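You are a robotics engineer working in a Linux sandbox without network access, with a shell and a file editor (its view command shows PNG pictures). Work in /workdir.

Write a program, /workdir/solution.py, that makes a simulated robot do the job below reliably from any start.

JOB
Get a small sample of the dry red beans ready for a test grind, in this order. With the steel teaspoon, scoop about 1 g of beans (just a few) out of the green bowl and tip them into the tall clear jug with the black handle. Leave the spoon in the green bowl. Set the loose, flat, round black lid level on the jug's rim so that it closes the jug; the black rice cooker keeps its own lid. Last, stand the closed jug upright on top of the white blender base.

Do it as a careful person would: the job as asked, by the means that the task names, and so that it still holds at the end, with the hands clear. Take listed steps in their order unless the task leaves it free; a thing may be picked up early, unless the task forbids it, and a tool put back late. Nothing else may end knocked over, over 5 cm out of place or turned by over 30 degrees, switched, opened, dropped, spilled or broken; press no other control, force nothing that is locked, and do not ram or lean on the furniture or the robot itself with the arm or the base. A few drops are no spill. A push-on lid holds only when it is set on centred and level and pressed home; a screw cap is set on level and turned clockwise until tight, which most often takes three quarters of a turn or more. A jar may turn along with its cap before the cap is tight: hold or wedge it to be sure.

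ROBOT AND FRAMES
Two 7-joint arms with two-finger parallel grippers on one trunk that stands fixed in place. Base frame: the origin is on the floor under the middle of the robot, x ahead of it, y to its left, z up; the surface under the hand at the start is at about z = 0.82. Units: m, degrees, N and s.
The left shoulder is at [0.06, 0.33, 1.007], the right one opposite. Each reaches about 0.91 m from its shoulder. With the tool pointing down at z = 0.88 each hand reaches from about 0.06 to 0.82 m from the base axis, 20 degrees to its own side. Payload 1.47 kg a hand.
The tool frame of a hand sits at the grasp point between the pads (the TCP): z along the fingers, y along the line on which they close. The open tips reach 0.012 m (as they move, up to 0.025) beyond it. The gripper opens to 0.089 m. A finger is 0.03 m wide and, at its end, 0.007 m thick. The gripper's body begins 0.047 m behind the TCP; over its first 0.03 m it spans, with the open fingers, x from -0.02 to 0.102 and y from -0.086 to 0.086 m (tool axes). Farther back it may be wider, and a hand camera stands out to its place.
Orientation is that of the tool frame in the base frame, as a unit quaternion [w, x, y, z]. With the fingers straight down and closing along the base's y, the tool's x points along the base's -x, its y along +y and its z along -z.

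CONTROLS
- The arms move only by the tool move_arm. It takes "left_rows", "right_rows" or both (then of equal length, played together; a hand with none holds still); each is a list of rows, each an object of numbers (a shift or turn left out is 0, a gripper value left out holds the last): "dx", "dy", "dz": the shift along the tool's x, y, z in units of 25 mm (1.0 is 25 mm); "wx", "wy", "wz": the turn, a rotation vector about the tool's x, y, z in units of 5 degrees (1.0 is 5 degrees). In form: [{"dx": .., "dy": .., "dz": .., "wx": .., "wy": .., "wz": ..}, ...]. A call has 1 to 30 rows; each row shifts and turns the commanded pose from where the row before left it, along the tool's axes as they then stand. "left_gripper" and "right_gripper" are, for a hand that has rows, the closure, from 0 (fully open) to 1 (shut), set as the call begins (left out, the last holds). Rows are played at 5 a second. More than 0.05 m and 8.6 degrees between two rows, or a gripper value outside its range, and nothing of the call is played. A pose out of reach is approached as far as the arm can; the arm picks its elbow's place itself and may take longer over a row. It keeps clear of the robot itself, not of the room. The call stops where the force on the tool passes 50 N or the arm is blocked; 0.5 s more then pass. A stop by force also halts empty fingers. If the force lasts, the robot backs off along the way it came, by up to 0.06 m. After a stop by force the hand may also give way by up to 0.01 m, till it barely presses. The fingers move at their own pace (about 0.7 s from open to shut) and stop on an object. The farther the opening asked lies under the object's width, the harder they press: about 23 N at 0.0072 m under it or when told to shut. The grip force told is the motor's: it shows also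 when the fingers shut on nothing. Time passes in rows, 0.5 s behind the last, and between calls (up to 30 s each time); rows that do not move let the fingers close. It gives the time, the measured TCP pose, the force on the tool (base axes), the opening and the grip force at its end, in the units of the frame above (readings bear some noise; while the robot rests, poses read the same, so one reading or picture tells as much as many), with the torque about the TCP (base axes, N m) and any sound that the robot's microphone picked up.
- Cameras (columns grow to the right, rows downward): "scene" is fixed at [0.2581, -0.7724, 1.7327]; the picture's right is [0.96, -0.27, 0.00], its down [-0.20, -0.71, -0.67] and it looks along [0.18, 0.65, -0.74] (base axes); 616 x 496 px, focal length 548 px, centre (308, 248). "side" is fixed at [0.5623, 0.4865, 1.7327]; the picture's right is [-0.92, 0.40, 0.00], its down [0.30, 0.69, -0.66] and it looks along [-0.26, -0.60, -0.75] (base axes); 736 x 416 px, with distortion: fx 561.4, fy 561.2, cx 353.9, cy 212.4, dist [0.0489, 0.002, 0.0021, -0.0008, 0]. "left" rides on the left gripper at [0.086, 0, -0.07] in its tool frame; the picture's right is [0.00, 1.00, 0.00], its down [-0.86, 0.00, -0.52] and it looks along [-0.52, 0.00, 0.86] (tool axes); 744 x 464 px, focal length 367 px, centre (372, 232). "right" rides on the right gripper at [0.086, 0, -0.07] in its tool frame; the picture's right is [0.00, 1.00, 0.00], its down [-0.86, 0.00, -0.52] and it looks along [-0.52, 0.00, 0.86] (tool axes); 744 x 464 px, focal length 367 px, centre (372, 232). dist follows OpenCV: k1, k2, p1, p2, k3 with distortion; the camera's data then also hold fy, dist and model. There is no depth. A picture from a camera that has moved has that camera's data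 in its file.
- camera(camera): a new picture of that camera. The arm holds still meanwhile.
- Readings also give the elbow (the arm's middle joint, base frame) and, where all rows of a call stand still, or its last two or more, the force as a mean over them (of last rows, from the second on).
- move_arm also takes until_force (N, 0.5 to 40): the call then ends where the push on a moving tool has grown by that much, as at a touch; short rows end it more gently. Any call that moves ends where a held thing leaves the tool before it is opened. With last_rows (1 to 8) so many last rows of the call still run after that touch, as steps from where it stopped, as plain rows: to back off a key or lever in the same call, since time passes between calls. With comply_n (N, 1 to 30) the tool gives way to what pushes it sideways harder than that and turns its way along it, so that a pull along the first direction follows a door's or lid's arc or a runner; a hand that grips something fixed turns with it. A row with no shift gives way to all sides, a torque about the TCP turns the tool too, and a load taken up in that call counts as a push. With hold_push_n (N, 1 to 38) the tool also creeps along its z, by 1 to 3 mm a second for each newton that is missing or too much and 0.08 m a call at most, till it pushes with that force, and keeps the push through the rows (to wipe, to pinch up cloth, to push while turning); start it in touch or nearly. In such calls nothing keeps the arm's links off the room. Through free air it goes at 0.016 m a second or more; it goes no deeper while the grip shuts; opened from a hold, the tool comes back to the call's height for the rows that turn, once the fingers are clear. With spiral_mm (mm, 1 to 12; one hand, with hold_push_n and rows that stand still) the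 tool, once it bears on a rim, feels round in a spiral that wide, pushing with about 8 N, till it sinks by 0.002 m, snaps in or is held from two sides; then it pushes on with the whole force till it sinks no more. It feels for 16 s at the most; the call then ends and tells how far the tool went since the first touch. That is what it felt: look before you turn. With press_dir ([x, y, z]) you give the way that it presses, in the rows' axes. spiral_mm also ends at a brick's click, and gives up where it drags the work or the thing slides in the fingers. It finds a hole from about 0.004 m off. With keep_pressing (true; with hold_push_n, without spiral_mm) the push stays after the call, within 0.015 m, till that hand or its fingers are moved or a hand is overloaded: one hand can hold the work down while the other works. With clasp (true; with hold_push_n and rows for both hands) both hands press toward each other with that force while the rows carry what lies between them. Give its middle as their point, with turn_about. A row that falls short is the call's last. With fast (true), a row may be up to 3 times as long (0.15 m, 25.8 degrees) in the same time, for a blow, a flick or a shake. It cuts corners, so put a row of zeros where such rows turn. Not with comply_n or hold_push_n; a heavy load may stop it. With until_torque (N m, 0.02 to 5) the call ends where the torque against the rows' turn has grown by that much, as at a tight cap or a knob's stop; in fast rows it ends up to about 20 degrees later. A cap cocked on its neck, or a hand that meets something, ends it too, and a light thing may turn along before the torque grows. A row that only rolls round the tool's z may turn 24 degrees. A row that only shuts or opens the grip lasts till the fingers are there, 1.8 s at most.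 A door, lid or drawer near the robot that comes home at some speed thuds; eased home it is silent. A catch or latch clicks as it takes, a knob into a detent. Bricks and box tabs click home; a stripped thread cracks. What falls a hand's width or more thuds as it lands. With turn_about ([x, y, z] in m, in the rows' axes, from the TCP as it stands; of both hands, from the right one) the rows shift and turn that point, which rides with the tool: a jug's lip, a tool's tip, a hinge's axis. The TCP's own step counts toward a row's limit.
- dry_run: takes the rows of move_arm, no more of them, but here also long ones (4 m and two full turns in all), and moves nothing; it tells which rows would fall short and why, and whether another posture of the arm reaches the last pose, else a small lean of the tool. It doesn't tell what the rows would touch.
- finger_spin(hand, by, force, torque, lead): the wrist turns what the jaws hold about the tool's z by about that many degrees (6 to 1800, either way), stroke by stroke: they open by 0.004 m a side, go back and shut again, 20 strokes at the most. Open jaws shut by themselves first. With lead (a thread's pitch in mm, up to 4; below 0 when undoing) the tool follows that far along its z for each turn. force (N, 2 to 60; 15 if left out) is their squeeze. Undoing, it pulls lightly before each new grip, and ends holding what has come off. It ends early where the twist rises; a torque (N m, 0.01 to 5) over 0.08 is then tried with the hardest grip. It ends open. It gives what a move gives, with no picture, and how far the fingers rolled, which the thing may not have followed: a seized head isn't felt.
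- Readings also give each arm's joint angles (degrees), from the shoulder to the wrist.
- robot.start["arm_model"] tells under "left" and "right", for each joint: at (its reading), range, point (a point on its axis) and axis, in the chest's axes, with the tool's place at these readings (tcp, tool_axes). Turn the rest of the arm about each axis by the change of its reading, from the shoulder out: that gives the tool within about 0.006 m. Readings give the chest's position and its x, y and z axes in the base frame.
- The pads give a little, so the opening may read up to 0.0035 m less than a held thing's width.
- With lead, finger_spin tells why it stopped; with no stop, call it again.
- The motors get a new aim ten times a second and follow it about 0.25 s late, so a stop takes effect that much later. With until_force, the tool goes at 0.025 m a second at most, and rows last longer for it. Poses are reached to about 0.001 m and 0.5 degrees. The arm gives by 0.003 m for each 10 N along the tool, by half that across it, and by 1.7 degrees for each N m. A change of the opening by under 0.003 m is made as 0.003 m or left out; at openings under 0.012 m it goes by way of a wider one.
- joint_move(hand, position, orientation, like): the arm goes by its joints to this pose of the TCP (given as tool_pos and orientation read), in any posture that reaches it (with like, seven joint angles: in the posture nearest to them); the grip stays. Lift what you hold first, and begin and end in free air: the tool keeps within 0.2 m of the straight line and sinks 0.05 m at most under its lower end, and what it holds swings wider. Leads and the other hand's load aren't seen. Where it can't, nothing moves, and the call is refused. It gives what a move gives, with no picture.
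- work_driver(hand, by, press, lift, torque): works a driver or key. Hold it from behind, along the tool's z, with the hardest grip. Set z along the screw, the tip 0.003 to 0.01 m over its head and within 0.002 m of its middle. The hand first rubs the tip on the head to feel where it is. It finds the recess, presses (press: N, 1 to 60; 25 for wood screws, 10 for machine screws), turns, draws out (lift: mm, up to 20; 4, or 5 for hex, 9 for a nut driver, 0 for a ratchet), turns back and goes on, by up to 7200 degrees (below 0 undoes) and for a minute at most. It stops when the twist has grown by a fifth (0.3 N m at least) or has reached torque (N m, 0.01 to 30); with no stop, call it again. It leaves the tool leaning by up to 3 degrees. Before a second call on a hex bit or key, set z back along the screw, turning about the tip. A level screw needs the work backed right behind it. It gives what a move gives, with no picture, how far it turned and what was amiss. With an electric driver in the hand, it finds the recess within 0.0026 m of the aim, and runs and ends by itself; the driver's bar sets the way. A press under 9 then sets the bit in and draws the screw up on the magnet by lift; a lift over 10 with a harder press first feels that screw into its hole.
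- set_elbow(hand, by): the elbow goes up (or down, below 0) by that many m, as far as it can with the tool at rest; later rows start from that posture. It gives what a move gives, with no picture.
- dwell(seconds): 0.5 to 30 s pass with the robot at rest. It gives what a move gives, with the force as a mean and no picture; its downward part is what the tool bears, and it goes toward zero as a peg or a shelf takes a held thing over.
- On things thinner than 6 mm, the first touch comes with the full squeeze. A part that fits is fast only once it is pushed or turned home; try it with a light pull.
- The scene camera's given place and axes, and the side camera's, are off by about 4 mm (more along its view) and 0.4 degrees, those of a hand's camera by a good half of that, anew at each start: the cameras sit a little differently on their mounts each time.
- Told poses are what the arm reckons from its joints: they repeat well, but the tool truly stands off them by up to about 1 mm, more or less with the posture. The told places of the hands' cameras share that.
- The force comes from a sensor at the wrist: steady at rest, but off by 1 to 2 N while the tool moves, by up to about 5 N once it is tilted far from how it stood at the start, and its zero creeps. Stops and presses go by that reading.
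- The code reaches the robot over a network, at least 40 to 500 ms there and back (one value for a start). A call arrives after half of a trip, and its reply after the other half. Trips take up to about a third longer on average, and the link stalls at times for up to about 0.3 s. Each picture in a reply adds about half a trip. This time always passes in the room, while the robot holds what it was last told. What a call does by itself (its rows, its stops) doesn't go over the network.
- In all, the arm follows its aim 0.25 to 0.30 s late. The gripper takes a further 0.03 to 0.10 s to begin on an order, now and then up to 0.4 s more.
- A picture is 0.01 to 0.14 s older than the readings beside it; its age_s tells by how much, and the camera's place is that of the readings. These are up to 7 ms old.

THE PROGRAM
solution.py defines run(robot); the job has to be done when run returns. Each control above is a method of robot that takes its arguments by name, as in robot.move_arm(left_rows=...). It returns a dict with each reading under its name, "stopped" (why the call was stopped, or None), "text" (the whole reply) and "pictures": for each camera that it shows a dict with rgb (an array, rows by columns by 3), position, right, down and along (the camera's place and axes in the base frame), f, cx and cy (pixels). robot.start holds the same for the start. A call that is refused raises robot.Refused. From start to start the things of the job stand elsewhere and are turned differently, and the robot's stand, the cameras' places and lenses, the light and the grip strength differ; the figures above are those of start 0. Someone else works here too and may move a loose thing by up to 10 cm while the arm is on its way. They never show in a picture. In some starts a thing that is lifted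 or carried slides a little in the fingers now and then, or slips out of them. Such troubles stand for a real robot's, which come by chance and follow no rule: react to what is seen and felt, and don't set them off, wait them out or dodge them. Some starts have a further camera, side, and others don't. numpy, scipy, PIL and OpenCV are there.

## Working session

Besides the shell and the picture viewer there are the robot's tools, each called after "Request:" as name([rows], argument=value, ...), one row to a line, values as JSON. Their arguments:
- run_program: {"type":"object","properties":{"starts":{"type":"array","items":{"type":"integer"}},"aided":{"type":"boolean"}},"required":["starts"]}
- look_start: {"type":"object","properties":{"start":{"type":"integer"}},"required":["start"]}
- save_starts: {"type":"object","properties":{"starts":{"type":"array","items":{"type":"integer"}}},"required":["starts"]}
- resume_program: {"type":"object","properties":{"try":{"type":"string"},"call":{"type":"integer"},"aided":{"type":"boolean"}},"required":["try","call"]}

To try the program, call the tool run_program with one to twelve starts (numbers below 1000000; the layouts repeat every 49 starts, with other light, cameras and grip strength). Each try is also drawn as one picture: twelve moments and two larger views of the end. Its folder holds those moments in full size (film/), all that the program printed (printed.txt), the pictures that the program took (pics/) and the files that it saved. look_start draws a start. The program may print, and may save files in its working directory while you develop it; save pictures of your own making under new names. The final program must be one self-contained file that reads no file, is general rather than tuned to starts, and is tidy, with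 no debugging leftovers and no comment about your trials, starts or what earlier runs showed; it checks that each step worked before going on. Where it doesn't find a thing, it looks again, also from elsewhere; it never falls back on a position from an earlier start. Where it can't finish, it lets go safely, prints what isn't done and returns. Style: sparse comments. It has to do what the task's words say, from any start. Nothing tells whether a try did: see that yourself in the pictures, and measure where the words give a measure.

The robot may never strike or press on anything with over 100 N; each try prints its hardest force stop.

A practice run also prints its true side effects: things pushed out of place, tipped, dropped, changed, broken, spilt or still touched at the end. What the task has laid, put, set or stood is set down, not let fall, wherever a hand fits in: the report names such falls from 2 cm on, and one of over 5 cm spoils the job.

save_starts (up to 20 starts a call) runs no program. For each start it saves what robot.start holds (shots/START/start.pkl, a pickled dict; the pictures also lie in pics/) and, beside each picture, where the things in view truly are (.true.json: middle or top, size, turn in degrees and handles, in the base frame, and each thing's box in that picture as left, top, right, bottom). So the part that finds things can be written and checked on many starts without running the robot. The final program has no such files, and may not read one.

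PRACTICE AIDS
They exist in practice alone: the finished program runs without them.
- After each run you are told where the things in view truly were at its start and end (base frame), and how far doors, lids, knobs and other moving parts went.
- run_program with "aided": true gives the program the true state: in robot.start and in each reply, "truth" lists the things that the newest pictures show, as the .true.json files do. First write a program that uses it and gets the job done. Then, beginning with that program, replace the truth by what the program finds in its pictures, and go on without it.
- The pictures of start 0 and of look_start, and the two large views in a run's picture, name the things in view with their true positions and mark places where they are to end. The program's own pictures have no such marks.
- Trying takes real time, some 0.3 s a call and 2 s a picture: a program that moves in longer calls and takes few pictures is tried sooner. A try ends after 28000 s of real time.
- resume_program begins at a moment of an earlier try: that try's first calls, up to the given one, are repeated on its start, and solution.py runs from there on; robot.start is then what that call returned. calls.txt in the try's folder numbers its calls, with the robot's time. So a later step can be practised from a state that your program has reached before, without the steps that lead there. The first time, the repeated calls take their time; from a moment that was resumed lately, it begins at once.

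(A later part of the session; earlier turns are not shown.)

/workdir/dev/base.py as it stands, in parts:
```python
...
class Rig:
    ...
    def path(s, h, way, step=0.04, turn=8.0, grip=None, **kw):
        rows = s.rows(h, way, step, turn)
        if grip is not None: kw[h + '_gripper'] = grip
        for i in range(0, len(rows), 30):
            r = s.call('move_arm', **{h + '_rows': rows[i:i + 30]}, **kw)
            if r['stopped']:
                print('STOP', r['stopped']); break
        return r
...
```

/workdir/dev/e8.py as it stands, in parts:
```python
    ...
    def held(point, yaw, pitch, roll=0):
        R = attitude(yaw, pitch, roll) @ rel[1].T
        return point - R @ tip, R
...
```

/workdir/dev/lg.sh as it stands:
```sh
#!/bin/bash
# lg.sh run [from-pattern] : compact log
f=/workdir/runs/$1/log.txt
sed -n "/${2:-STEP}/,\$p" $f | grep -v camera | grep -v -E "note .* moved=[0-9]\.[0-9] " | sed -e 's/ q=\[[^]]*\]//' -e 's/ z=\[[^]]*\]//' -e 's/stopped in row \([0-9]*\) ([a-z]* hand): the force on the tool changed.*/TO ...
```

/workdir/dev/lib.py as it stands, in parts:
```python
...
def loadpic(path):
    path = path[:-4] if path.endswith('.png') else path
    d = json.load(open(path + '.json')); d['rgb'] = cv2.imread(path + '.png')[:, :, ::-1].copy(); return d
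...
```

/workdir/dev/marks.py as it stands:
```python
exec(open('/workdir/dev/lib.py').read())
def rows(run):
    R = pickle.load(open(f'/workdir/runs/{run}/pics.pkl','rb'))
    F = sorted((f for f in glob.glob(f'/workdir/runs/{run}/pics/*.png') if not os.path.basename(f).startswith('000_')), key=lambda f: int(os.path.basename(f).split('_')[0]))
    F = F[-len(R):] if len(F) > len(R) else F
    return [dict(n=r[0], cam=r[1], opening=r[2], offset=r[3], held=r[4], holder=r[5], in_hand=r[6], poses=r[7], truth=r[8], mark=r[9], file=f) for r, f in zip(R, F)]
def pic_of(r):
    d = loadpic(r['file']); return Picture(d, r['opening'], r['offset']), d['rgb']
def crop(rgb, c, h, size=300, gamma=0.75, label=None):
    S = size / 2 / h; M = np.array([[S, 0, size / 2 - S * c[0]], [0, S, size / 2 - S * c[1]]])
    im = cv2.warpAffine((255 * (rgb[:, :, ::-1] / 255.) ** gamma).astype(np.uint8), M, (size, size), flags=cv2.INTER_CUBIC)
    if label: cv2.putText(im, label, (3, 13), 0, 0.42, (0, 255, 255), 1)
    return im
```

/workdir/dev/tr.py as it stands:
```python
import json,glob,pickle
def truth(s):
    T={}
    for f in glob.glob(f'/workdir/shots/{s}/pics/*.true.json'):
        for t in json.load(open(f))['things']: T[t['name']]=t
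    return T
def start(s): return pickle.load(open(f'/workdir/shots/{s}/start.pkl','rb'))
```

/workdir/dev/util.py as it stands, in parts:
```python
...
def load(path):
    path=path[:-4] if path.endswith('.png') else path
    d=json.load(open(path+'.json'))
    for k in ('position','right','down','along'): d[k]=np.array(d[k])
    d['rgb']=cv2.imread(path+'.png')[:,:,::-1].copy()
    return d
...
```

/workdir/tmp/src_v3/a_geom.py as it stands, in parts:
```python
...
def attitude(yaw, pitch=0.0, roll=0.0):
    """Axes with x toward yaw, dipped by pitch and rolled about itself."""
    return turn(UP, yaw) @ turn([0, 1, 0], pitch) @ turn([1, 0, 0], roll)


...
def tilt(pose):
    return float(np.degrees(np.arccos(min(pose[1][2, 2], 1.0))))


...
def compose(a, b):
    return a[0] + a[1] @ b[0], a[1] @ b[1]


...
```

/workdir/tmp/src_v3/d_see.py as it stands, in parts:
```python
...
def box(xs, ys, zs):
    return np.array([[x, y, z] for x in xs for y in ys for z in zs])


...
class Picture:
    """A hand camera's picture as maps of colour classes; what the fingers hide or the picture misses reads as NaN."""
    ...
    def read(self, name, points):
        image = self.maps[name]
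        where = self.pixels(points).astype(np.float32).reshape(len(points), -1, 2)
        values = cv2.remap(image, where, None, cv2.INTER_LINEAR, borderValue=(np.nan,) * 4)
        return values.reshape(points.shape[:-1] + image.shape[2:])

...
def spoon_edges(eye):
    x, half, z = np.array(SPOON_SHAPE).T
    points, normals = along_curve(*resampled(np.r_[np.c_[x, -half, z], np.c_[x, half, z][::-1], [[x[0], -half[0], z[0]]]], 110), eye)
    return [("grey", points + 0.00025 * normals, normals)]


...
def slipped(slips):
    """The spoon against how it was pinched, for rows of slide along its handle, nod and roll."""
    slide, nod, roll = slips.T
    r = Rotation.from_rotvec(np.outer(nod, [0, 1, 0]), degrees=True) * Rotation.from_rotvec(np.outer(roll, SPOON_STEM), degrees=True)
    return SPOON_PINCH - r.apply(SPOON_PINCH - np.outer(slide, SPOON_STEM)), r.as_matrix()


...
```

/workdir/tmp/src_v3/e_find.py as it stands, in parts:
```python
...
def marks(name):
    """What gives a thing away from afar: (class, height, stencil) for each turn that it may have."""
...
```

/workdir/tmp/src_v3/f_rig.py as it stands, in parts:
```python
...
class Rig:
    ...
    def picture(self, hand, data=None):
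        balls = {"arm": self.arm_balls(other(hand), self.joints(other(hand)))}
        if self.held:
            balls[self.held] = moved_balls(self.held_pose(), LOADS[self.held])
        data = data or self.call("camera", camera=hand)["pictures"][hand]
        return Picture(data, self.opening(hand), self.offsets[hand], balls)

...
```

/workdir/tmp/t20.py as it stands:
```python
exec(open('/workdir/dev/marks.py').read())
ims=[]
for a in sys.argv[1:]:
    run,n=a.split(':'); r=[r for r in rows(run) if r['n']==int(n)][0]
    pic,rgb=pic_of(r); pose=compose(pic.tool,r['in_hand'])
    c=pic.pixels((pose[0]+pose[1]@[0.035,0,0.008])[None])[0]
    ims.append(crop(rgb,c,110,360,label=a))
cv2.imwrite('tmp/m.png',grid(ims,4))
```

View /workdir/tmp/m.png

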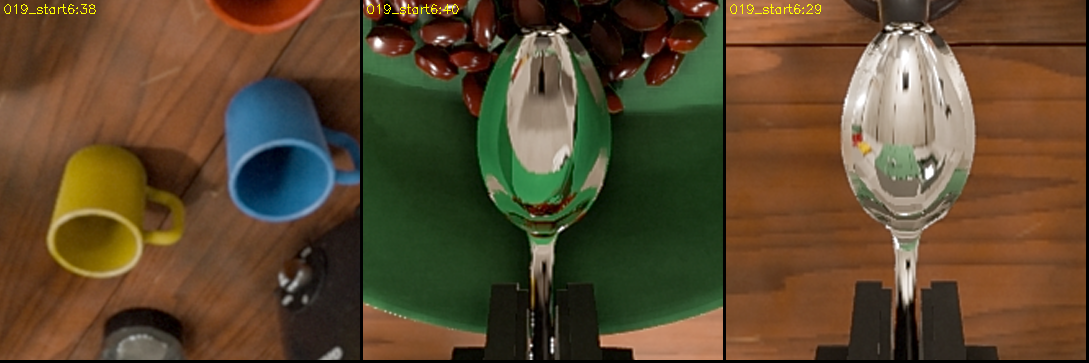

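```bash
cd /workdir && dev/lg.sh 019_start0 'STEP tipping the beans into the jug 10' 200 | tail -32; echo; dev/lg.sh 019_start4 'STEP' 200 | grep -B7 -A4 'left the tool;' | grep -v best | cut -c1-170
```

```text
STEP tipping the beans into the jug 10
[569] 935.9 dwell l n=0 {'seconds': 0.6} p=[0.3443,-0.1375,1.0425] w=0.0067/22.8 F=[0.11,0.15,-1.62] T=[-0.07,0.09,-0.02]  
[570] 938.6 l n=4 {uf: 8} p=[0.3443,-0.1372,1.0893] w=0.0067/22.9 F=[0.2,0.0,-1.8] T=[-0.06,0.11,-0.03]  
best put the spoon down (np.float64(0.41000000000000064),np.float64(0.09999999999999992),0,0.2) 0.51
[571] 940.3 r n=4  p=[0.2542,-0.4606,1.2632] w=0.024/0.1 F=[0.0,0.5,-0.5] T=[0.02,0.0,0.01]  
[572] 942.4 l n=6  p=[0.4004,0.0974,1.0491] w=0.0067/22.2 F=[-0.9,-0.1,-0.6] T=[0.17,0.02,0.18]  
note jug [0.4505,0.0794] 102 f=0.60 s=0.81 doubt=11.1 moved=160.1 err=[-43.9,-3.6],-32.2
TROUBLE something stands in the way
[575] 944.8 dwell l n=0 {'seconds': 0.6} p=[0.4004,0.0958,1.0493] w=0.0067/22.8 F=[0.44,-0.41,-0.52] T=[0.05,0.07,0.05]  
[576] 947.3 l n=4 {uf: 8} p=[0.401,0.0962,1.0893] w=0.0067/22.8 F=[0.4,-0.1,-0.7] T=[0.01,0.04,0.01]  
best put the spoon down (np.float64(0.2900000000000006),np.float64(0.04999999999999993),-90,0.2) 0.47
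[577] 948.5 r n=2  p=[0.2363,-0.4571,1.2587] w=0.024/0.0 F=[-0.1,0.6,-0.3] T=[-0.02,-0.01,0.01]  
[578] 950.5 joint l n=0  p=[0.3851,0.0831,1.1903] w=0.0067/22.4 F=[0.7,-0.5,-0.4] T=[0.03,0.09,0.06] like_err=1  
[579] 952.9 joint l n=0  p=[0.2859,0.0592,1.0502] w=0.0067/22.3 F=[0.0,0.0,-1.1] T=[-0.05,-0.01,0.0] like_err=1  
missing jug 0.51
[582] 956.5 l n=4 {uf: 8} p=[0.2858,0.0595,1.0894] w=0.0067/23.0 F=[0.2,0.3,-1.1] T=[-0.1,0.02,-0.03]  
[583] 961.7 l n=22  p=[0.2713,0.4795,1.2204] w=0.0067/23.1 F=[0.0,-0.1,-1.1] T=[-0.02,0.0,-0.01]  
[584] 963.3 r n=4  p=[0.2701,-0.4799,1.2196] w=0.024/0.0 F=[-0.1,0.2,0.1] T=[-0.04,0.0,0.01]  

[216] 309.0 l n=7 {uf: 4} p=[0.3124,0.1548,0.8584] w=0.0/21.8 F=[0.2,1.4,2.7] T=[-0.09,-0.01,0.01]  TOUCH 5
[217] 309.8 l n=1  p=[0.3116,0.1547,0.8626] w=0.0/21.5 F=[0.0,1.1,1.5] T=[-0.06,0.0,0.0]  
[218] 310.7 l n=1 {'left_gripper': 0.7752808988764045} p=[0.3116,0.1547,0.8626] w=0.02/0.0 F=[-0.01,1.08,1.41] T=[-0.06,-0.01,0.0]  
centring [-0.23  0.03 -0.05] 0.93
[220] 313.3 l n=11 {uf: 3} p=[0.3114,0.1544,0.8493] w=0.02/0.0 F=[-0.3,0.9,2.0] T=[-0.08,-0.03,0.02]  TOUCH 9
[221] 314.6 l n=1 {'left_gripper': 1.0} p=[0.3113,0.1545,0.8493] w=0.0068/26.0 F=[-0.13,1.01,1.63] T=[-0.07,-0.02,0.02]  
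[223] 316.2 l n=4  p=[0.3116,0.1548,0.863] w=0.0068/26.5 F=[0.0,1.3,1.1] T=[-0.09,-0.01,0.0]  
[224] 317.7 l n=10  p=[0.311,0.1731,0.9784] w=0.0/21.3 F=[0.1,1.1,1.6] T=[-0.06,0.01,0.0]  stopped in row 6 (left hand): the held thing left the tool; the commanded pose 
TROUBLE the left hand did not get where it should (stopped in row 6 (left hand): the held thing left the tool; the commanded pose is now the measured one)
STEP tipping the beans into the jug 5
[225] 318.8 dwell l n=0 {'seconds': 0.6} p=[0.3111,0.173,0.9783] w=0.0/20.8 F=[-0.07,1.15,1.37] T=[-0.07,-0.03,0.02]  
[226] 320.2 l n=1 {'left_gripper': 0.7303370786516854} p=[0.3111,0.173,0.9783] w=0.0239/0.0 F=[-0.06,1.14,1.38] T=[-0.06,-0.02,0.01]  
[227] 325.3 l n=9 {uf: 8} p=[0.3109,0.1731,1.0903] w=0.0239/0.1 F=[-0.2,1.4,1.3] T=[-0.1,-0.02,0.01]  
--
[457] 639.7 r n=7 {uf: 4} p=[0.2729,0.1065,0.8578] w=0.0/21.6 F=[-0.7,-0.2,0.6] T=[0.03,-0.1,0.03]  TOUCH 6
[458] 640.6 r n=2  p=[0.2718,0.105,0.8633] w=0.0/21.6 F=[-0.5,-0.2,-0.3] T=[0.02,-0.09,0.03]  
[459] 642.0 r n=1 {'right_gripper': 0.7752808988764045} p=[0.2726,0.1051,0.8634] w=0.02/0.1 F=[-0.74,-0.25,-0.28] T=[0.04,-0.12,0.05]  
centring [-0.57  0.3   0.55] 0.99
[461] 644.6 r n=11 {uf: 3} p=[0.2727,0.1046,0.8495] w=0.02/0.4 F=[-0.9,-0.4,0.4] T=[0.02,-0.11,0.04]  TOUCH 9
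[462] 645.6 r n=1 {'right_gripper': 1.0} p=[0.2727,0.1046,0.8494] w=0.0068/26.4 F=[-0.72,-0.27,-0.04] T=[0.05,-0.11,0.03]  
[464] 647.1 r n=4  p=[0.272,0.1051,0.8628] w=0.0068/26.4 F=[-0.7,-0.2,-0.5] T=[0.01,-0.11,0.02]  
[465] 648.8 r n=10  p=[0.2563,0.1136,0.989] w=0.0/21.9 F=[-0.8,-0.3,-0.3] T=[0.03,-0.13,0.04]  stopped in row 6 (right hand): the held thing left the tool; the commanded 
TROUBLE the right hand did not get where it should (stopped in row 6 (right hand): the held thing left the tool; the commanded pose is now the measured one)
STEP tipping the beans into the jug 2
[466] 649.9 dwell r n=0 {'seconds': 0.6} p=[0.2564,0.1138,0.9889] w=0.0/21.4 F=[-0.73,-0.2,-0.3] T=[0.03,-0.13,0.05]  
[467] 650.9 r n=1 {'right_gripper': 0.7303370786516854} p=[0.2564,0.1138,0.9889] w=0.0239/0.0 F=[-0.72,-0.2,-0.29] T=[0.0,-0.12,0.03]  
[468] 655.6 r n=8 {uf: 8} p=[0.2564,0.1133,1.0899] w=0.0239/0.0 F=[-0.7,-0.1,-0.4] T=[0.0,-0.12,0.02]  
```

View /workdir/runs/019_start0/film.png

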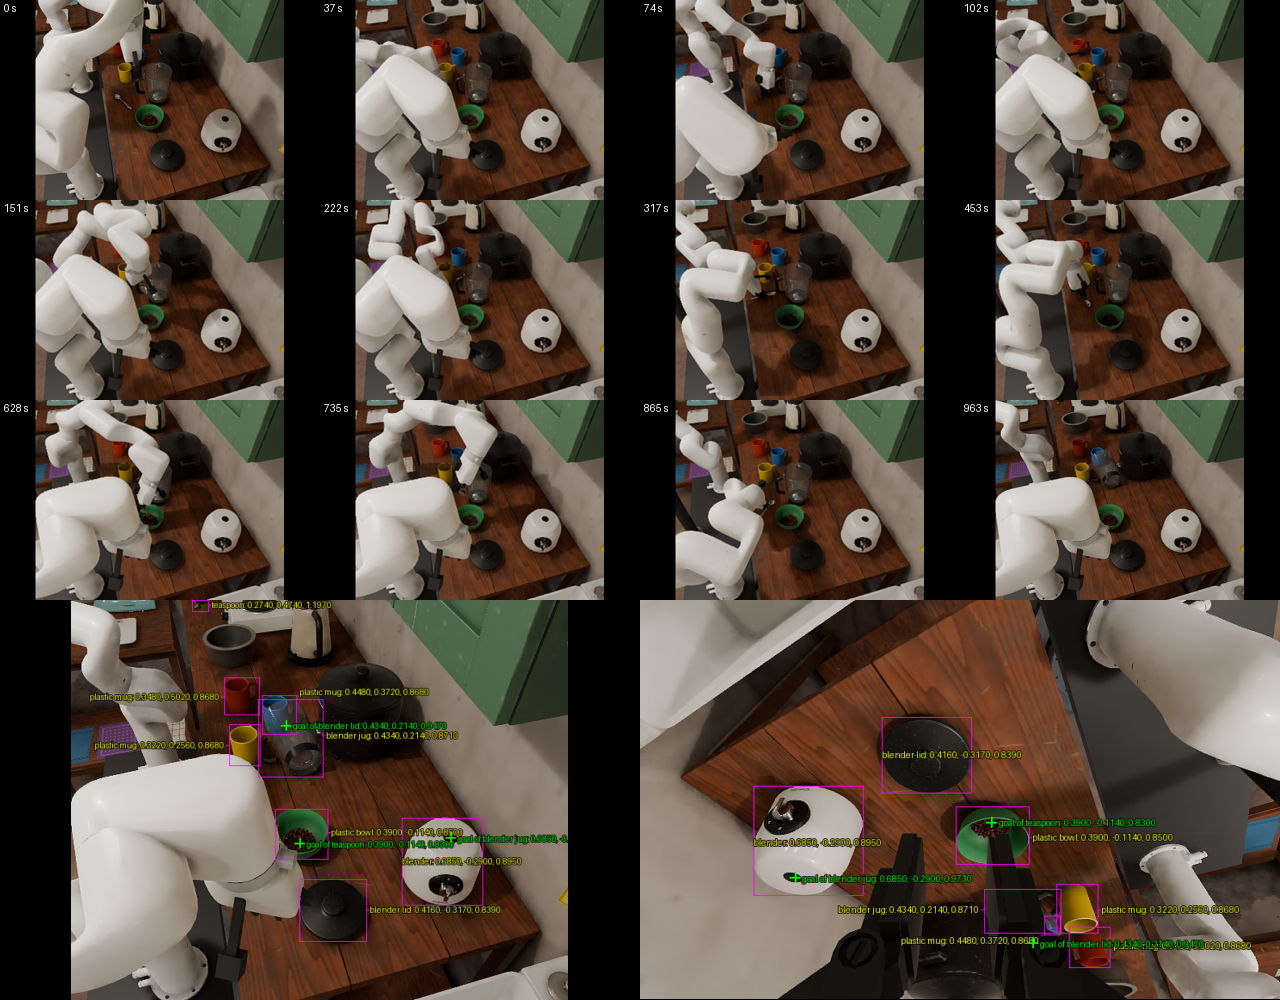

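```bash
cd /workdir && grep -E "^  \[[0-9]+\] camera|note jug|missing" runs/019_start0/log.txt | grep -B1 -E 'note jug|missing' | grep -v '^--' | tail -22 | cut -c1-130; for s in 0 1 3 4 6 7 8 9; do grep -h -E "note .* moved=[0-9]{2,3}\." runs/019_start$s/log.txt | grep -v -E "note spoon" | sed "s/^/$s/" | cut -c1-120; done
```

```text
  [456] camera left
   note jug [0.4687, 0.0256] -180 f=0.79 s=0.61 doubt=3.2 moved=0.9 err=[-1.3, -0.4],0.3
  [472] camera left
   note jug [0.4691, 0.0261] -180 f=0.87 s=0.59 doubt=3.4 moved=0.6 err=[-0.9, 0.1],0.5
  [477] camera right
   note jug [0.4684, 0.0256] -180 f=0.72 s=0.65 doubt=3.8 moved=0.8 err=[-1.6, -0.4],0.1
  [480] camera right
   note jug [0.4682, 0.0261] -180 f=0.58 s=0.53 doubt=4.0 moved=0.5 err=[-1.8, 0.1],0.4
  [515] camera right
   note jug [0.4684, 0.0254] -180 f=0.77 s=0.57 doubt=3.5 moved=0.6 err=[-1.6, -0.6],0.1
  [531] camera right
   note jug [0.4681, 0.0251] -180 f=0.79 s=0.62 doubt=3.6 moved=0.4 err=[-1.9, -0.9],0.0
  [536] camera left
   note jug [0.4693, 0.026] 180 f=0.83 s=0.63 doubt=3.4 moved=1.5 err=[-0.7, 0.0],-0.1
  [542] camera left
   missing jug 0.31
  [543] camera right
   note jug [0.5899, 0.1582] -118 f=0.53 s=0.61 doubt=17.1 moved=178.9 err=[119.9, 132.2],61.6
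  [574] camera right
   note jug [0.4505, 0.0794] 102 f=0.60 s=0.81 doubt=11.1 moved=160.1 err=[-43.9, -3.6],-32.2
  [580] camera left
   missing jug 0.51
0   note lid [0.4164, -0.3258] 0 f=1.00 s=0.42 doubt=6.1 moved=13.6 err=[0.4, -8.8]
0   note jug [0.5899, 0.1582] -118 f=0.53 s=0.61 doubt=17.1 moved=178.9 err=[119.9, 132.2],61.6
0   note lid [0.4158, -0.3221] 0 f=0.72 s=0.60 doubt=4.1 moved=10.1 err=[-0.2, -5.1]
0   note lid [0.4207, -0.3133] 0 f=1.00 s=1.00 doubt=3.8 moved=10.1 err=[4.7, 3.7]
0   note jug [0.4505, 0.0794] 102 f=0.60 s=0.81 doubt=11.1 moved=160.1 err=[-43.9, -3.6],-32.2
3   note lid [0.253, -0.1841] 0 f=1.00 s=0.45 doubt=5.6 moved=14.6 err=[-7.0, -10.1]
3   note lid [0.259, -0.1703] 0 f=1.00 s=1.00 doubt=4.4 moved=15.0 err=[-1.0, 3.7]
3   note lid [0.2537, -0.1792] 0 f=0.68 s=1.00 doubt=3.9 moved=10.5 err=[-6.3, -5.2]
3   note lid [0.259, -0.1706] 0 f=0.97 s=1.00 doubt=4.5 moved=10.2 err=[-1.0, 3.4]
4   note lid [0.4326, -0.3734] 0 f=0.75 s=0.53 doubt=20.1 moved=51.2 err=[46.6, 15.6]
4   note lid [0.3882, -0.3946] 0 f=1.00 s=1.00 doubt=3.5 moved=49.2 err=[2.2, -5.6]
4   note lid [0.4173, -0.3664] 0 f=0.82 s=0.55 doubt=18.7 moved=40.5 err=[31.3, 22.6]
4   note lid [0.4046, -0.3761] 0 f=0.86 s=0.48 doubt=19.7 moved=16.0 err=[18.6, 12.9]
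4   note lid [0.39, -0.3974] 0 f=1.00 s=0.68 doubt=7.9 moved=25.9 err=[4.0, -8.4]
4   note lid [0.3846, -0.3889] 0 f=1.00 s=0.65 doubt=3.3 moved=10.0 err=[-1.4, 0.1]
4   note lid [0.4267, -0.3655] 0 f=0.69 s=0.60 doubt=15.5 moved=46.3 err=[40.7, 23.5]
4   note lid [0.3877, -0.394] 0 f=0.85 s=1.00 doubt=5.7 moved=48.3 err=[1.7, -5.0]
4   note lid [0.3847, -0.3889] 0 f=1.00 s=1.00 doubt=2.9 moved=10.0 err=[-1.3, 0.1]
6   note lid [0.4045, -0.3865] 0 f=1.00 s=0.50 doubt=3.5 moved=10.4 err=[1.5, -0.5]
6   note lid [0.4076, -0.387] 0 f=1.00 s=0.48 doubt=3.9 moved=10.2 err=[4.6, -1.0]
7   note lid [0.5094, -0.2134] 0 f=0.98 s=0.88 doubt=5.3 moved=10.1 err=[3.4, 7.6]
8   note lid [0.4134, -0.3408] 0 f=1.00 s=0.40 doubt=7.0 moved=14.1 err=[1.4, -8.8]
8   note lid [0.4136, -0.3287] 0 f=1.00 s=0.47 doubt=5.2 moved=12.1 err=[1.6, 3.3]
8   note lid [0.4133, -0.3436] 0 f=1.00 s=0.45 doubt=6.8 moved=17.0 err=[1.3, -11.6]
8   note lid [0.416, -0.3265] 0 f=0.95 s=1.00 doubt=3.8 moved=17.3 err=[4.0, 5.5]
9   note lid [0.4511, -0.2693] 0 f=0.98 s=0.88 doubt=5.0 moved=12.6 err=[4.1, -7.3]
```

```bash
cd /workdir && python3 tmp/t20.py 019_start1:42 019_start1:188 019_start7:39 019_start7:42 019_start4:259 019_start4:262 019_start4:386 019_start4:388 2>&1 | tail -3; cat tmp/off_all.txt | cut -c1-250
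```

```text
0 ok cpu9 reac(L,-15,-15,0.0,0)0.7
1 ok cpu7 reac(L,15,0,0.0,180)0.65
2 ok cpu16 reac(R,-15,-15,0.0,180)0.13
3 ok cpu28 scoo(120,(60,72,0))0.2
4 ok cpu8 reac(L,-15,-15,0.0,0)0.7
5 ok cpu12
6 ok cpu6
7 ok cpu19
8 ok cpu10
9 ok cpu12
10 ok cpu11 take(L,12,0)0.23
11 ok cpu11
12 ok cpu6
13 ok cpu26
14 ok cpu15
15 ok cpu9 reac(R,25,25,-0.025,0)0.55
16 ok cpu14
17 ok cpu11
18 ok cpu10
19 ok cpu10 reac(L,15,0,-0.025,0)0.57
20 ok cpu22 take(L,135,-30,0)0.19
21 ok cpu22
22 ok cpu7
23 ok cpu19
24 ok cpu13
25 ok cpu7
26 ok cpu12
27 ok cpu13 reac(L,-15,-15,0.0,0)0.7
28 ok cpu15 scoo(30,(0,35,85))0.08 scoo(30,(0,35,85))-0.1
29 FAIL [mount_jug: no clear way to put the jug on the base][mount_jug: no clear way to move the jug][mount_jug: no clear way to move the jug][mount_jug: no clear way to move the jug] cpu12 scoo(30,(30,35,85))0.22
30 ok cpu10
31 ok cpu6
32 ok cpu12 take(L,12,0)0.2
33 ok cpu6
34 ok cpu10
35 ok cpu8
36 ok cpu14
37 ok cpu15
38 ok cpu7
39 ok cpu11
40 ok cpu9
41 ok cpu11 reac(L,-15,-15,0.0,0)0.7
42 ok cpu8 scoo(0,(0,35,85))0.22
43 ok cpu10
44 ok cpu20
45 ok cpu16
46 ok cpu9
47 ok cpu6
48 ok cpu10
```

View /workdir/tmp/m.png

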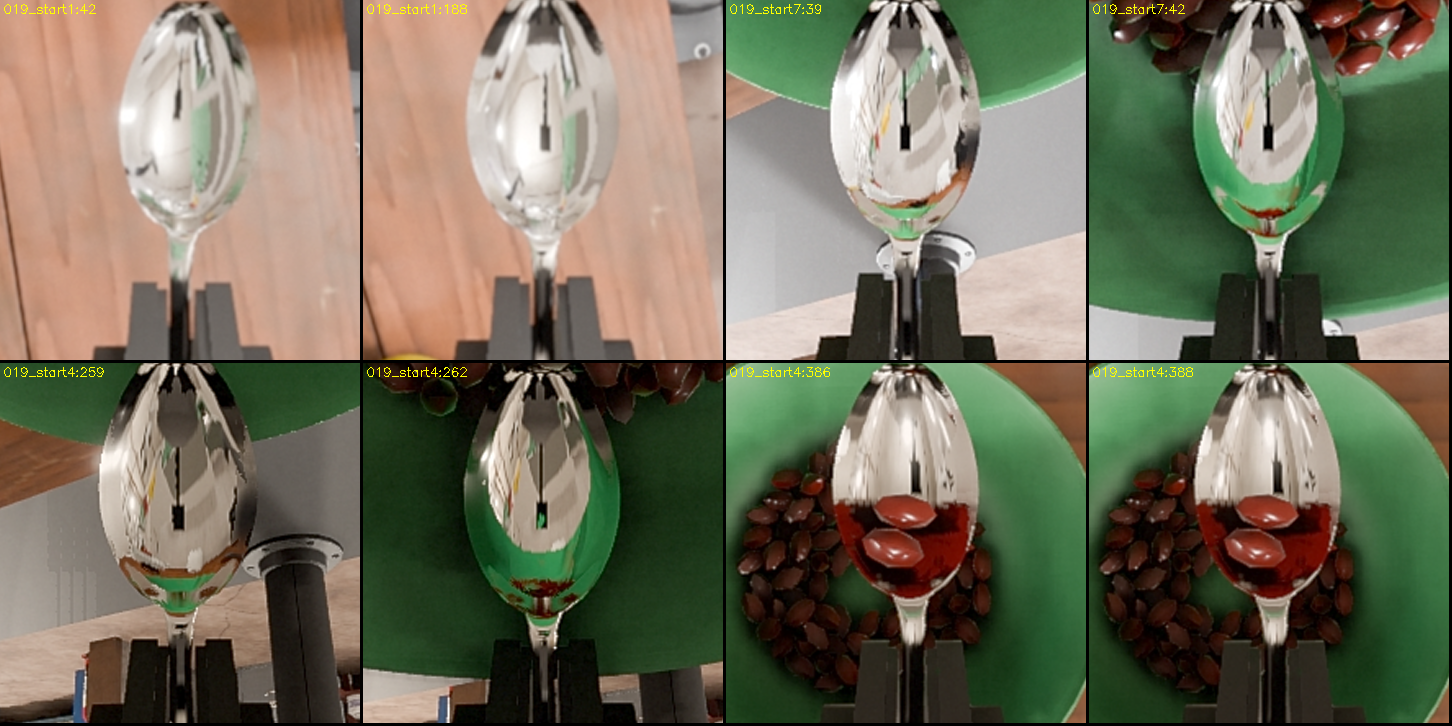

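```bash
cd /workdir && cat > tmp/t21.py <<'E'
exec(open('/workdir/dev/marks.py').read())
data=[]
for run in sorted(glob.glob('runs/019_*')+glob.glob('runs/017_*')):
    run=os.path.basename(run); ep=0; pin=None
    for r in rows(run):
        if r['held']!='spoon': pin=None; continue
        if r['cam']!=r['holder']: continue
        if pin is None: pin=r['in_hand']; ep+=1
        d=loadpic(r['file']); pic=Picture(d,r['opening'],r['offset'])
        pose=compose(pic.tool,pin); t=r['truth'].get('teaspoon')
        if not t or r['opening']<0.0045: continue
        c=pose[1].T@(np.array(t['centre'])-pose[0])-[0,0,0.007]
        data.append((run,ep,r['n'],r['file'],r['opening'],r['offset'],pin,c,t['tilt'],tilt(pose)))
pickle.dump(data,open('tmp/held.pkl','wb')); print(len(data))
E
OMP_NUM_THREADS=1 python3 tmp/t21.py
cat > tmp/t22.py <<'E'
exec(open('/workdir/dev/lib.py').read())
data=pickle.load(open('tmp/held.pkl','rb'))
def slip2(picture, pinched, V):
    (_, points, normals), = spoon_edges(pinched[1].T @ (picture.eye - pinched[0]))
    points, normals = points[points[:, 0] > 0.026], normals[points[:, 0] > 0.026]
    best, steps = np.array([-0.009, 8.0, 0.0]), np.array([0.002, 4.0, 8.0])
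    picture.maps['log']=np.log(picture.maps['rgb']+V['c']).astype(np.float32)
    for counts, gap in (((7, 6, 3), 0.001), ((2, 2, 2), 0.0006), ((2, 2, 2), 0.0004), ((2, 2, 2), 0.0003)):
        tries = best + steps * box(*[range(-n, n + 1) for n in counts])
        p, r = slipped(tries)
        inner, outer, beyond = (picture.read('log',pinched[0] + (p[:, None] + (points + k * normals) @ r.transpose(0, 2, 1)) @ pinched[1].T) for k in (-gap, gap, gap+V['far']))
        a=np.abs(inner-outer).sum(2); b=np.abs(outer-beyond).sum(2)
        edge = a/(a+V['k']*b+V['n'])
        score = np.nansum(edge, 1) / (np.isfinite(edge).sum(1) + 4)
        best, steps = tries[score.argmax()], steps / 2
    return best*[1000,1,1], score.max()
Vs=[dict(c=.1,far=.001,k=2,n=.1),dict(c=.1,far=.0015,k=2,n=.2),dict(c=.3,far=.001,k=3,n=.05)]
out=[]
for run,ep,n,f,o,off,pin,c,tt,t0 in data:
    pic=Picture(loadpic(f),o,off); pose=compose(pic.tool,pin)
    out.append([slip2(pic,pose,V) for V in Vs])
pickle.dump(out,open('tmp/held_out.pkl','wb'))
E
time OMP_NUM_THREADS=1 python3 tmp/t22.py
cat > tmp/t23.py <<'E'
exec(open('/workdir/dev/lib.py').read())
data=pickle.load(open('tmp/held.pkl','rb')); out=pickle.load(open('tmp/held_out.pkl','rb'))
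for v in range(len(out[0])):
    good=[];bad=[]
    for d,o in zip(data,out):
        s,sc=o[v]; p,r=slipped(s[None]/[1000,1,1]); c=p[0]+r[0]@[0,0,0.007]-[0,0,0.007]
        e=(c-d[7])*1000
        (good if abs(e[0])<3 and abs(e[2])<2.5 else bad).append((round(sc,2),d[0][4:],d[2],s.round().astype(int).tolist(),(d[7]*1000).round().astype(int).tolist()))
    print(v,len(good),np.percentile([g[0] for g in good],[0,2,10,50]),len(bad),sorted(bad)[::-1][:8])
E
python3 tmp/t23.py
```

```text
852
0 773 [0.36 0.43 0.51 0.59] 79 [(np.float64(0.67), 'start7', 68, [-3, 4, -1], [-2, 1, 2]), (np.float64(0.67), 'start7', 65, [-3, 4, -1], [-2, 0, 2]), (np.float64(0.63), 'start7', 141, [-4, 4, -1], [-4, 0, 3]), (np.float64(0.62), 'start7', 138, [-4, 6, -1], [-3, -1, 3]), (np.float64(0.62), 'start7', 104, [-4, 6, -1], [-3, 1, 3]), (np.float64(0.62), 'start7', 62, [-3, 4, -1], [-2, 1, 3]), (np.float64(0.61), 'start7', 179, [-4, 7, -1], [-3, 0, 3]), (np.float64(0.6), 'start7', 159, [-4, 8, -1], [-4, -1, 3])]
1 775 [0.32 0.36 0.44 0.53] 77 [(np.float64(0.61), 'start7', 68, [-3, 4, -1], [-2, 1, 2]), (np.float64(0.61), 'start7', 65, [-3, 4, -1], [-2, 0, 2]), (np.float64(0.57), 'start7', 62, [-3, 4, -1], [-2, 1, 3]), (np.float64(0.56), 'start7', 141, [-4, 5, -1], [-4, 0, 3]), (np.float64(0.55), 'start7', 179, [-4, 8, -1], [-3, 0, 3]), (np.float64(0.55), 'start7', 104, [-4, 6, -1], [-3, 1, 3]), (np.float64(0.53), 'start7', 138, [-4, 6, -1], [-3, -1, 3]), (np.float64(0.53), 'start7', 98, [-4, 6, -1], [-2, 0, 2])]
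2 771 [0.32 0.4  0.46 0.56] 81 [(np.float64(0.65), 'start7', 68, [-3, 4, -1], [-2, 1, 2]), (np.float64(0.64), 'start7', 65, [-3, 4, -1], [-2, 0, 2]), (np.float64(0.61), 'start7', 141, [-4, 4, -1], [-4, 0, 3]), (np.float64(0.61), 'start7', 138, [-4, 6, -1], [-3, -1, 3]), (np.float64(0.59), 'start7', 179, [-4, 7, -1], [-3, 0, 3]), (np.float64(0.58), 'start7', 135, [-4, 5, -2], [-3, 0, 4]), (np.float64(0.58), 'start7', 104, [-4, 6, -1], [-3, 1, 3]), (np.float64(0.58), 'start7', 62, [-3, 4, -2], [-2, 1, 3])]
real	1m48.294s
user	1m43.192s
sys	0m4.934s
```

```bash
cd /workdir && cat > tmp/t23.py <<'E'
exec(open('/workdir/dev/lib.py').read())
data=pickle.load(open('tmp/held.pkl','rb')); out=pickle.load(open('tmp/held_out.pkl','rb'))
for v in range(len(out[0])):
    good=[];bad=[]
    for i,(d,o) in enumerate(zip(data,out)):
        s,sc=o[v]; nb=[out[j][v][0] for j in (i-1,i+1,i-2,i+2) if 0<=j<len(data) and data[j][:2]==d[:2]]
        if not nb: continue
        ok=any((np.abs(s-q)<(2,4,7)).all() for q in nb)
        (good if ok else bad).append((round(float(sc),2),d[0],d[2],s.round().astype(int).tolist(),nb[0].round().astype(int).tolist(),(d[7]*1000).round().astype(int).tolist()))
    print(v,len(good),np.percentile([g[0] for g in good],[0,2,10,50]),len(bad))
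    for b in sorted(bad)[::-1][:9]: print('  ',*b)
    print('   low',sorted(good)[:4])
E
python3 tmp/t23.py
```

```text
0 813 [0.31 0.41 0.5  0.59] 38
   0.69 019_start7 187 [-5, 2, 0] [-3, 0, 0] [-4, 1, -2]
   0.68 019_start3 549 [-4, 3, 4] [0, 0, 3] [-4, -1, -1]
   0.65 017_start7 24 [0, -1, 3] [0, 6, -1] [-1, 0, 0]
   0.64 019_start7 515 [0, -4, 3] [-3, 0, 2] [-1, -1, 0]
   0.64 017_start9 120 [-6, 3, 2] [-2, 1, 1] [-7, 0, -1]
   0.63 019_start4 429 [-4, 0, 0] [-2, -1, 0] [-4, 0, 0]
   0.61 019_start8 438 [0, -3, -17] [0, -2, -27] [1, -1, 1]
   0.6 019_start7 275 [-1, -3, 1] [-5, 0, 2] [-1, 0, 0]
   0.59 019_start8 171 [-3, -2, 1] [-1, -3, 1] [-3, 1, 0]
   low [(0.31, '017_start4', 344, [-1, -14, 1], [-24, -16, -18], [-25, 0, 5]), (0.31, '017_start4', 346, [0, -14, 2], [-1, -14, 1], [-25, 0, 5]), (0.31, '017_start4', 347, [0, -13, 2], [0, -14, 2], [-25, 0, 5]), (0.34, '017_start8', 190, [-22, 34, 2], [-21, 32, 6], [-24, -1, 7])]
1 819 [0.23   0.3336 0.43   0.53  ] 32
   0.64 019_start7 187 [-5, 2, 0] [-3, 1, 0] [-4, 1, -2]
   0.64 019_start3 549 [-4, 3, 4] [0, 1, 3] [-4, -1, -1]
   0.59 017_start7 24 [0, -1, 3] [0, 6, -1] [-1, 0, 0]
   0.58 019_start7 515 [0, -3, 3] [-3, 0, 2] [-1, -1, 0]
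   0.58 017_start9 120 [-6, 3, 2] [-2, 1, 1] [-7, 0, -1]
   0.57 019_start4 429 [-4, 1, 0] [-2, 0, 0] [-4, 0, 0]
   0.55 019_start8 438 [0, -2, -17] [0, -3, -28] [1, -1, 1]
   0.55 019_start8 171 [-3, -1, 1] [-1, -3, 1] [-3, 1, 0]
   0.54 019_start7 275 [-1, -2, 1] [-5, 0, 2] [-1, 0, 0]
   low [(0.23, '017_start4', 346, [-23, 22, -13], [-23, 22, -13], [-25, 0, 5]), (0.23, '017_start4', 347, [-23, 22, -13], [-23, 22, -13], [-25, 0, 5]), (0.24, '017_start4', 344, [-23, 22, -13], [-24, -17, -19], [-25, 0, 5]), (0.24, '017_start8', 262, [-11, -14, -14], [-10, -2, -15], [-25, -1, 9])]
2 813 [0.28  0.37  0.452 0.55 ] 38
   0.64 019_start7 187 [-5, 2, 0] [-3, 0, -1] [-4, 1, -2]
   0.64 019_start3 549 [-4, 2, 3] [0, 0, 3] [-4, -1, -1]
   0.63 017_start7 24 [0, -2, 3] [0, 6, -1] [-1, 0, 0]
   0.6 019_start7 515 [0, -4, 3] [-3, 0, 2] [-1, -1, 0]
   0.59 019_start4 429 [-4, 0, 0] [-2, -1, 0] [-4, 0, 0]
   0.59 017_start9 120 [-6, 3, 2] [-2, 1, 1] [-7, 0, -1]
   0.58 019_start8 438 [0, -3, -17] [0, -2, -27] [1, -1, 1]
   0.56 019_start7 275 [-1, -3, 1] [-5, 0, 2] [-1, 0, 0]
   0.55 019_start8 171 [-3, -2, 1] [-1, -4, 2] [-3, 1, 0]
   low [(0.28, '017_start4', 346, [0, -13, 2], [-24, 21, -13], [-25, 0, 5]), (0.28, '017_start4', 347, [0, -13, 2], [0, -13, 2], [-25, 0, 5]), (0.32, '017_start8', 251, [-24, 38, 5], [-23, 36, 5], [-23, -2, 7]), (0.33, '017_start8', 165, [-21, 34, 5], [-20, 34, 5], [-23, -1, 7])]
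```

```bash
cd /workdir && cat > tmp/t24.py <<'E'
exec(open('/workdir/dev/lib.py').read())
data=pickle.load(open('tmp/held.pkl','rb')); out=pickle.load(open('tmp/held_out.pkl','rb'))
v=0; good=[];bad=[]
for i,(d,o) in enumerate(zip(data,out)):
    s,sc=o[v]; e=s[0]-d[7][0]*1000
    dt=abs(d[8]-tilt((0,attitude(0,d[9])@slipped(s[None]/[1000,1,1])[1][0]))) if d[9]>25 else 0
    (good if abs(e)<2.6 and dt<5 else bad).append((round(float(sc),2),d[0],d[2],s.round().astype(int).tolist(),(d[7]*1000).round().astype(int).tolist(),round(dt)))
print(len(good),np.percentile([g[0] for g in good],[0,1,2,5,10,50]),len(bad))
for b in sorted(bad)[::-1][:22]: print('  ',*b)
E
python3 tmp/t24.py
```

```text
765 [0.24  0.42  0.44  0.472 0.51  0.59 ] 87
   0.67 017_start7 68 [-3, 4, -1] [-2, 1, 2] 8
   0.67 017_start7 65 [-3, 4, -1] [-2, 0, 2] 8
   0.64 017_start6 176 [-1, -4, 8] [-1, 1, 1] 9
   0.63 017_start7 141 [-4, 4, -1] [-4, 0, 3] 9
   0.63 017_start4 245 [-19, 9, -1] [-19, 0, 0] 23
   0.63 017_start4 243 [-19, 8, -1] [-19, 0, 0] 23
   0.63 017_start4 224 [-19, 8, -1] [-19, 0, 0] 22
   0.63 017_start4 222 [-19, 8, -1] [-19, 0, 0] 22
   0.62 017_start7 138 [-4, 6, -1] [-3, -1, 3] 7
   0.62 017_start7 104 [-4, 6, -1] [-3, 1, 3] 8
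   0.62 017_start7 62 [-3, 4, -1] [-2, 1, 3] 8
   0.62 017_start4 170 [-13, 4, 0] [-13, 0, 0] 6
   0.61 017_start7 179 [-4, 7, -1] [-3, 0, 3] 8
   0.6 017_start4 181 [-14, 4, -1] [-14, -1, 0] 12
   0.6 017_start4 179 [-14, 4, -1] [-14, -1, 0] 12
   0.59 017_start7 98 [-4, 6, -1] [-2, 0, 2] 8
   0.59 017_start4 266 [-20, 12, -2] [-20, 0, 0] 28
   0.59 017_start4 264 [-20, 12, -2] [-20, 0, 0] 28
   0.58 019_start3 478 [-8, -3, 0] [-7, 0, 1] 6
   0.58 017_start7 173 [-4, 8, -1] [-3, 0, 3] 7
   0.58 017_start7 101 [-4, 6, -1] [-3, 1, 3] 9
   0.58 017_start4 313 [-24, 34, -3] [-24, 0, 5] 68
```

```bash
cd /workdir && sed -i 's/if d\[9\]>25 else 0/if d[9]>25 and d[0]>"019" else 0/' tmp/t24.py && python3 tmp/t24.py
```

```text
819 [0.24   0.38   0.4136 0.459  0.5    0.59  ] 33
   0.58 019_start3 478 [-8, -3, 0] [-7, 0, 1] 6
   0.54 019_start3 481 [-8, -4, 0] [-8, 0, 1] 6
   0.48 017_start8 177 [-24, 27, 5] [-22, -2, 6] 0
   0.45 017_start8 129 [-22, 36, 7] [-18, -1, 4] 0
   0.45 017_start8 126 [-22, 36, 7] [-19, -2, 4] 0
   0.43 019_start3 38 [4, 16, -6] [-1, -1, 0] 16
   0.43 017_start8 140 [-16, 30, 5] [-19, -1, 4] 0
   0.43 017_start8 138 [-16, 30, 5] [-19, -1, 4] 0
   0.43 017_start8 122 [-21, 36, 6] [-19, -1, 4] 0
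   0.43 017_start8 112 [-22, 36, 5] [-19, -1, 5] 0
   0.42 017_start8 104 [-22, 36, 10] [-19, -1, 5] 0
   0.41 017_start8 186 [-20, 34, 6] [-23, -1, 6] 0
   0.41 017_start8 115 [-24, 34, 4] [-19, -1, 5] 0
   0.41 017_start5 39 [4, 16, 15] [-1, 1, -1] 0
   0.35 017_start4 24 [-6, 0, 33] [0, -1, 0] 0
   0.33 017_start8 273 [-20, 7, -2] [-25, -1, 8] 0
   0.32 017_start8 282 [4, -20, -8] [-24, -2, 8] 0
   0.32 017_start4 296 [-4, 2, 20] [-24, 0, 6] 0
   0.31 017_start8 259 [-11, -6, -10] [-25, -1, 9] 0
   0.31 017_start4 347 [0, -13, 2] [-25, 0, 5] 0
   0.31 017_start4 346 [0, -14, 2] [-25, 0, 5] 0
   0.31 017_start4 344 [-1, -14, 1] [-25, 0, 5] 0
```

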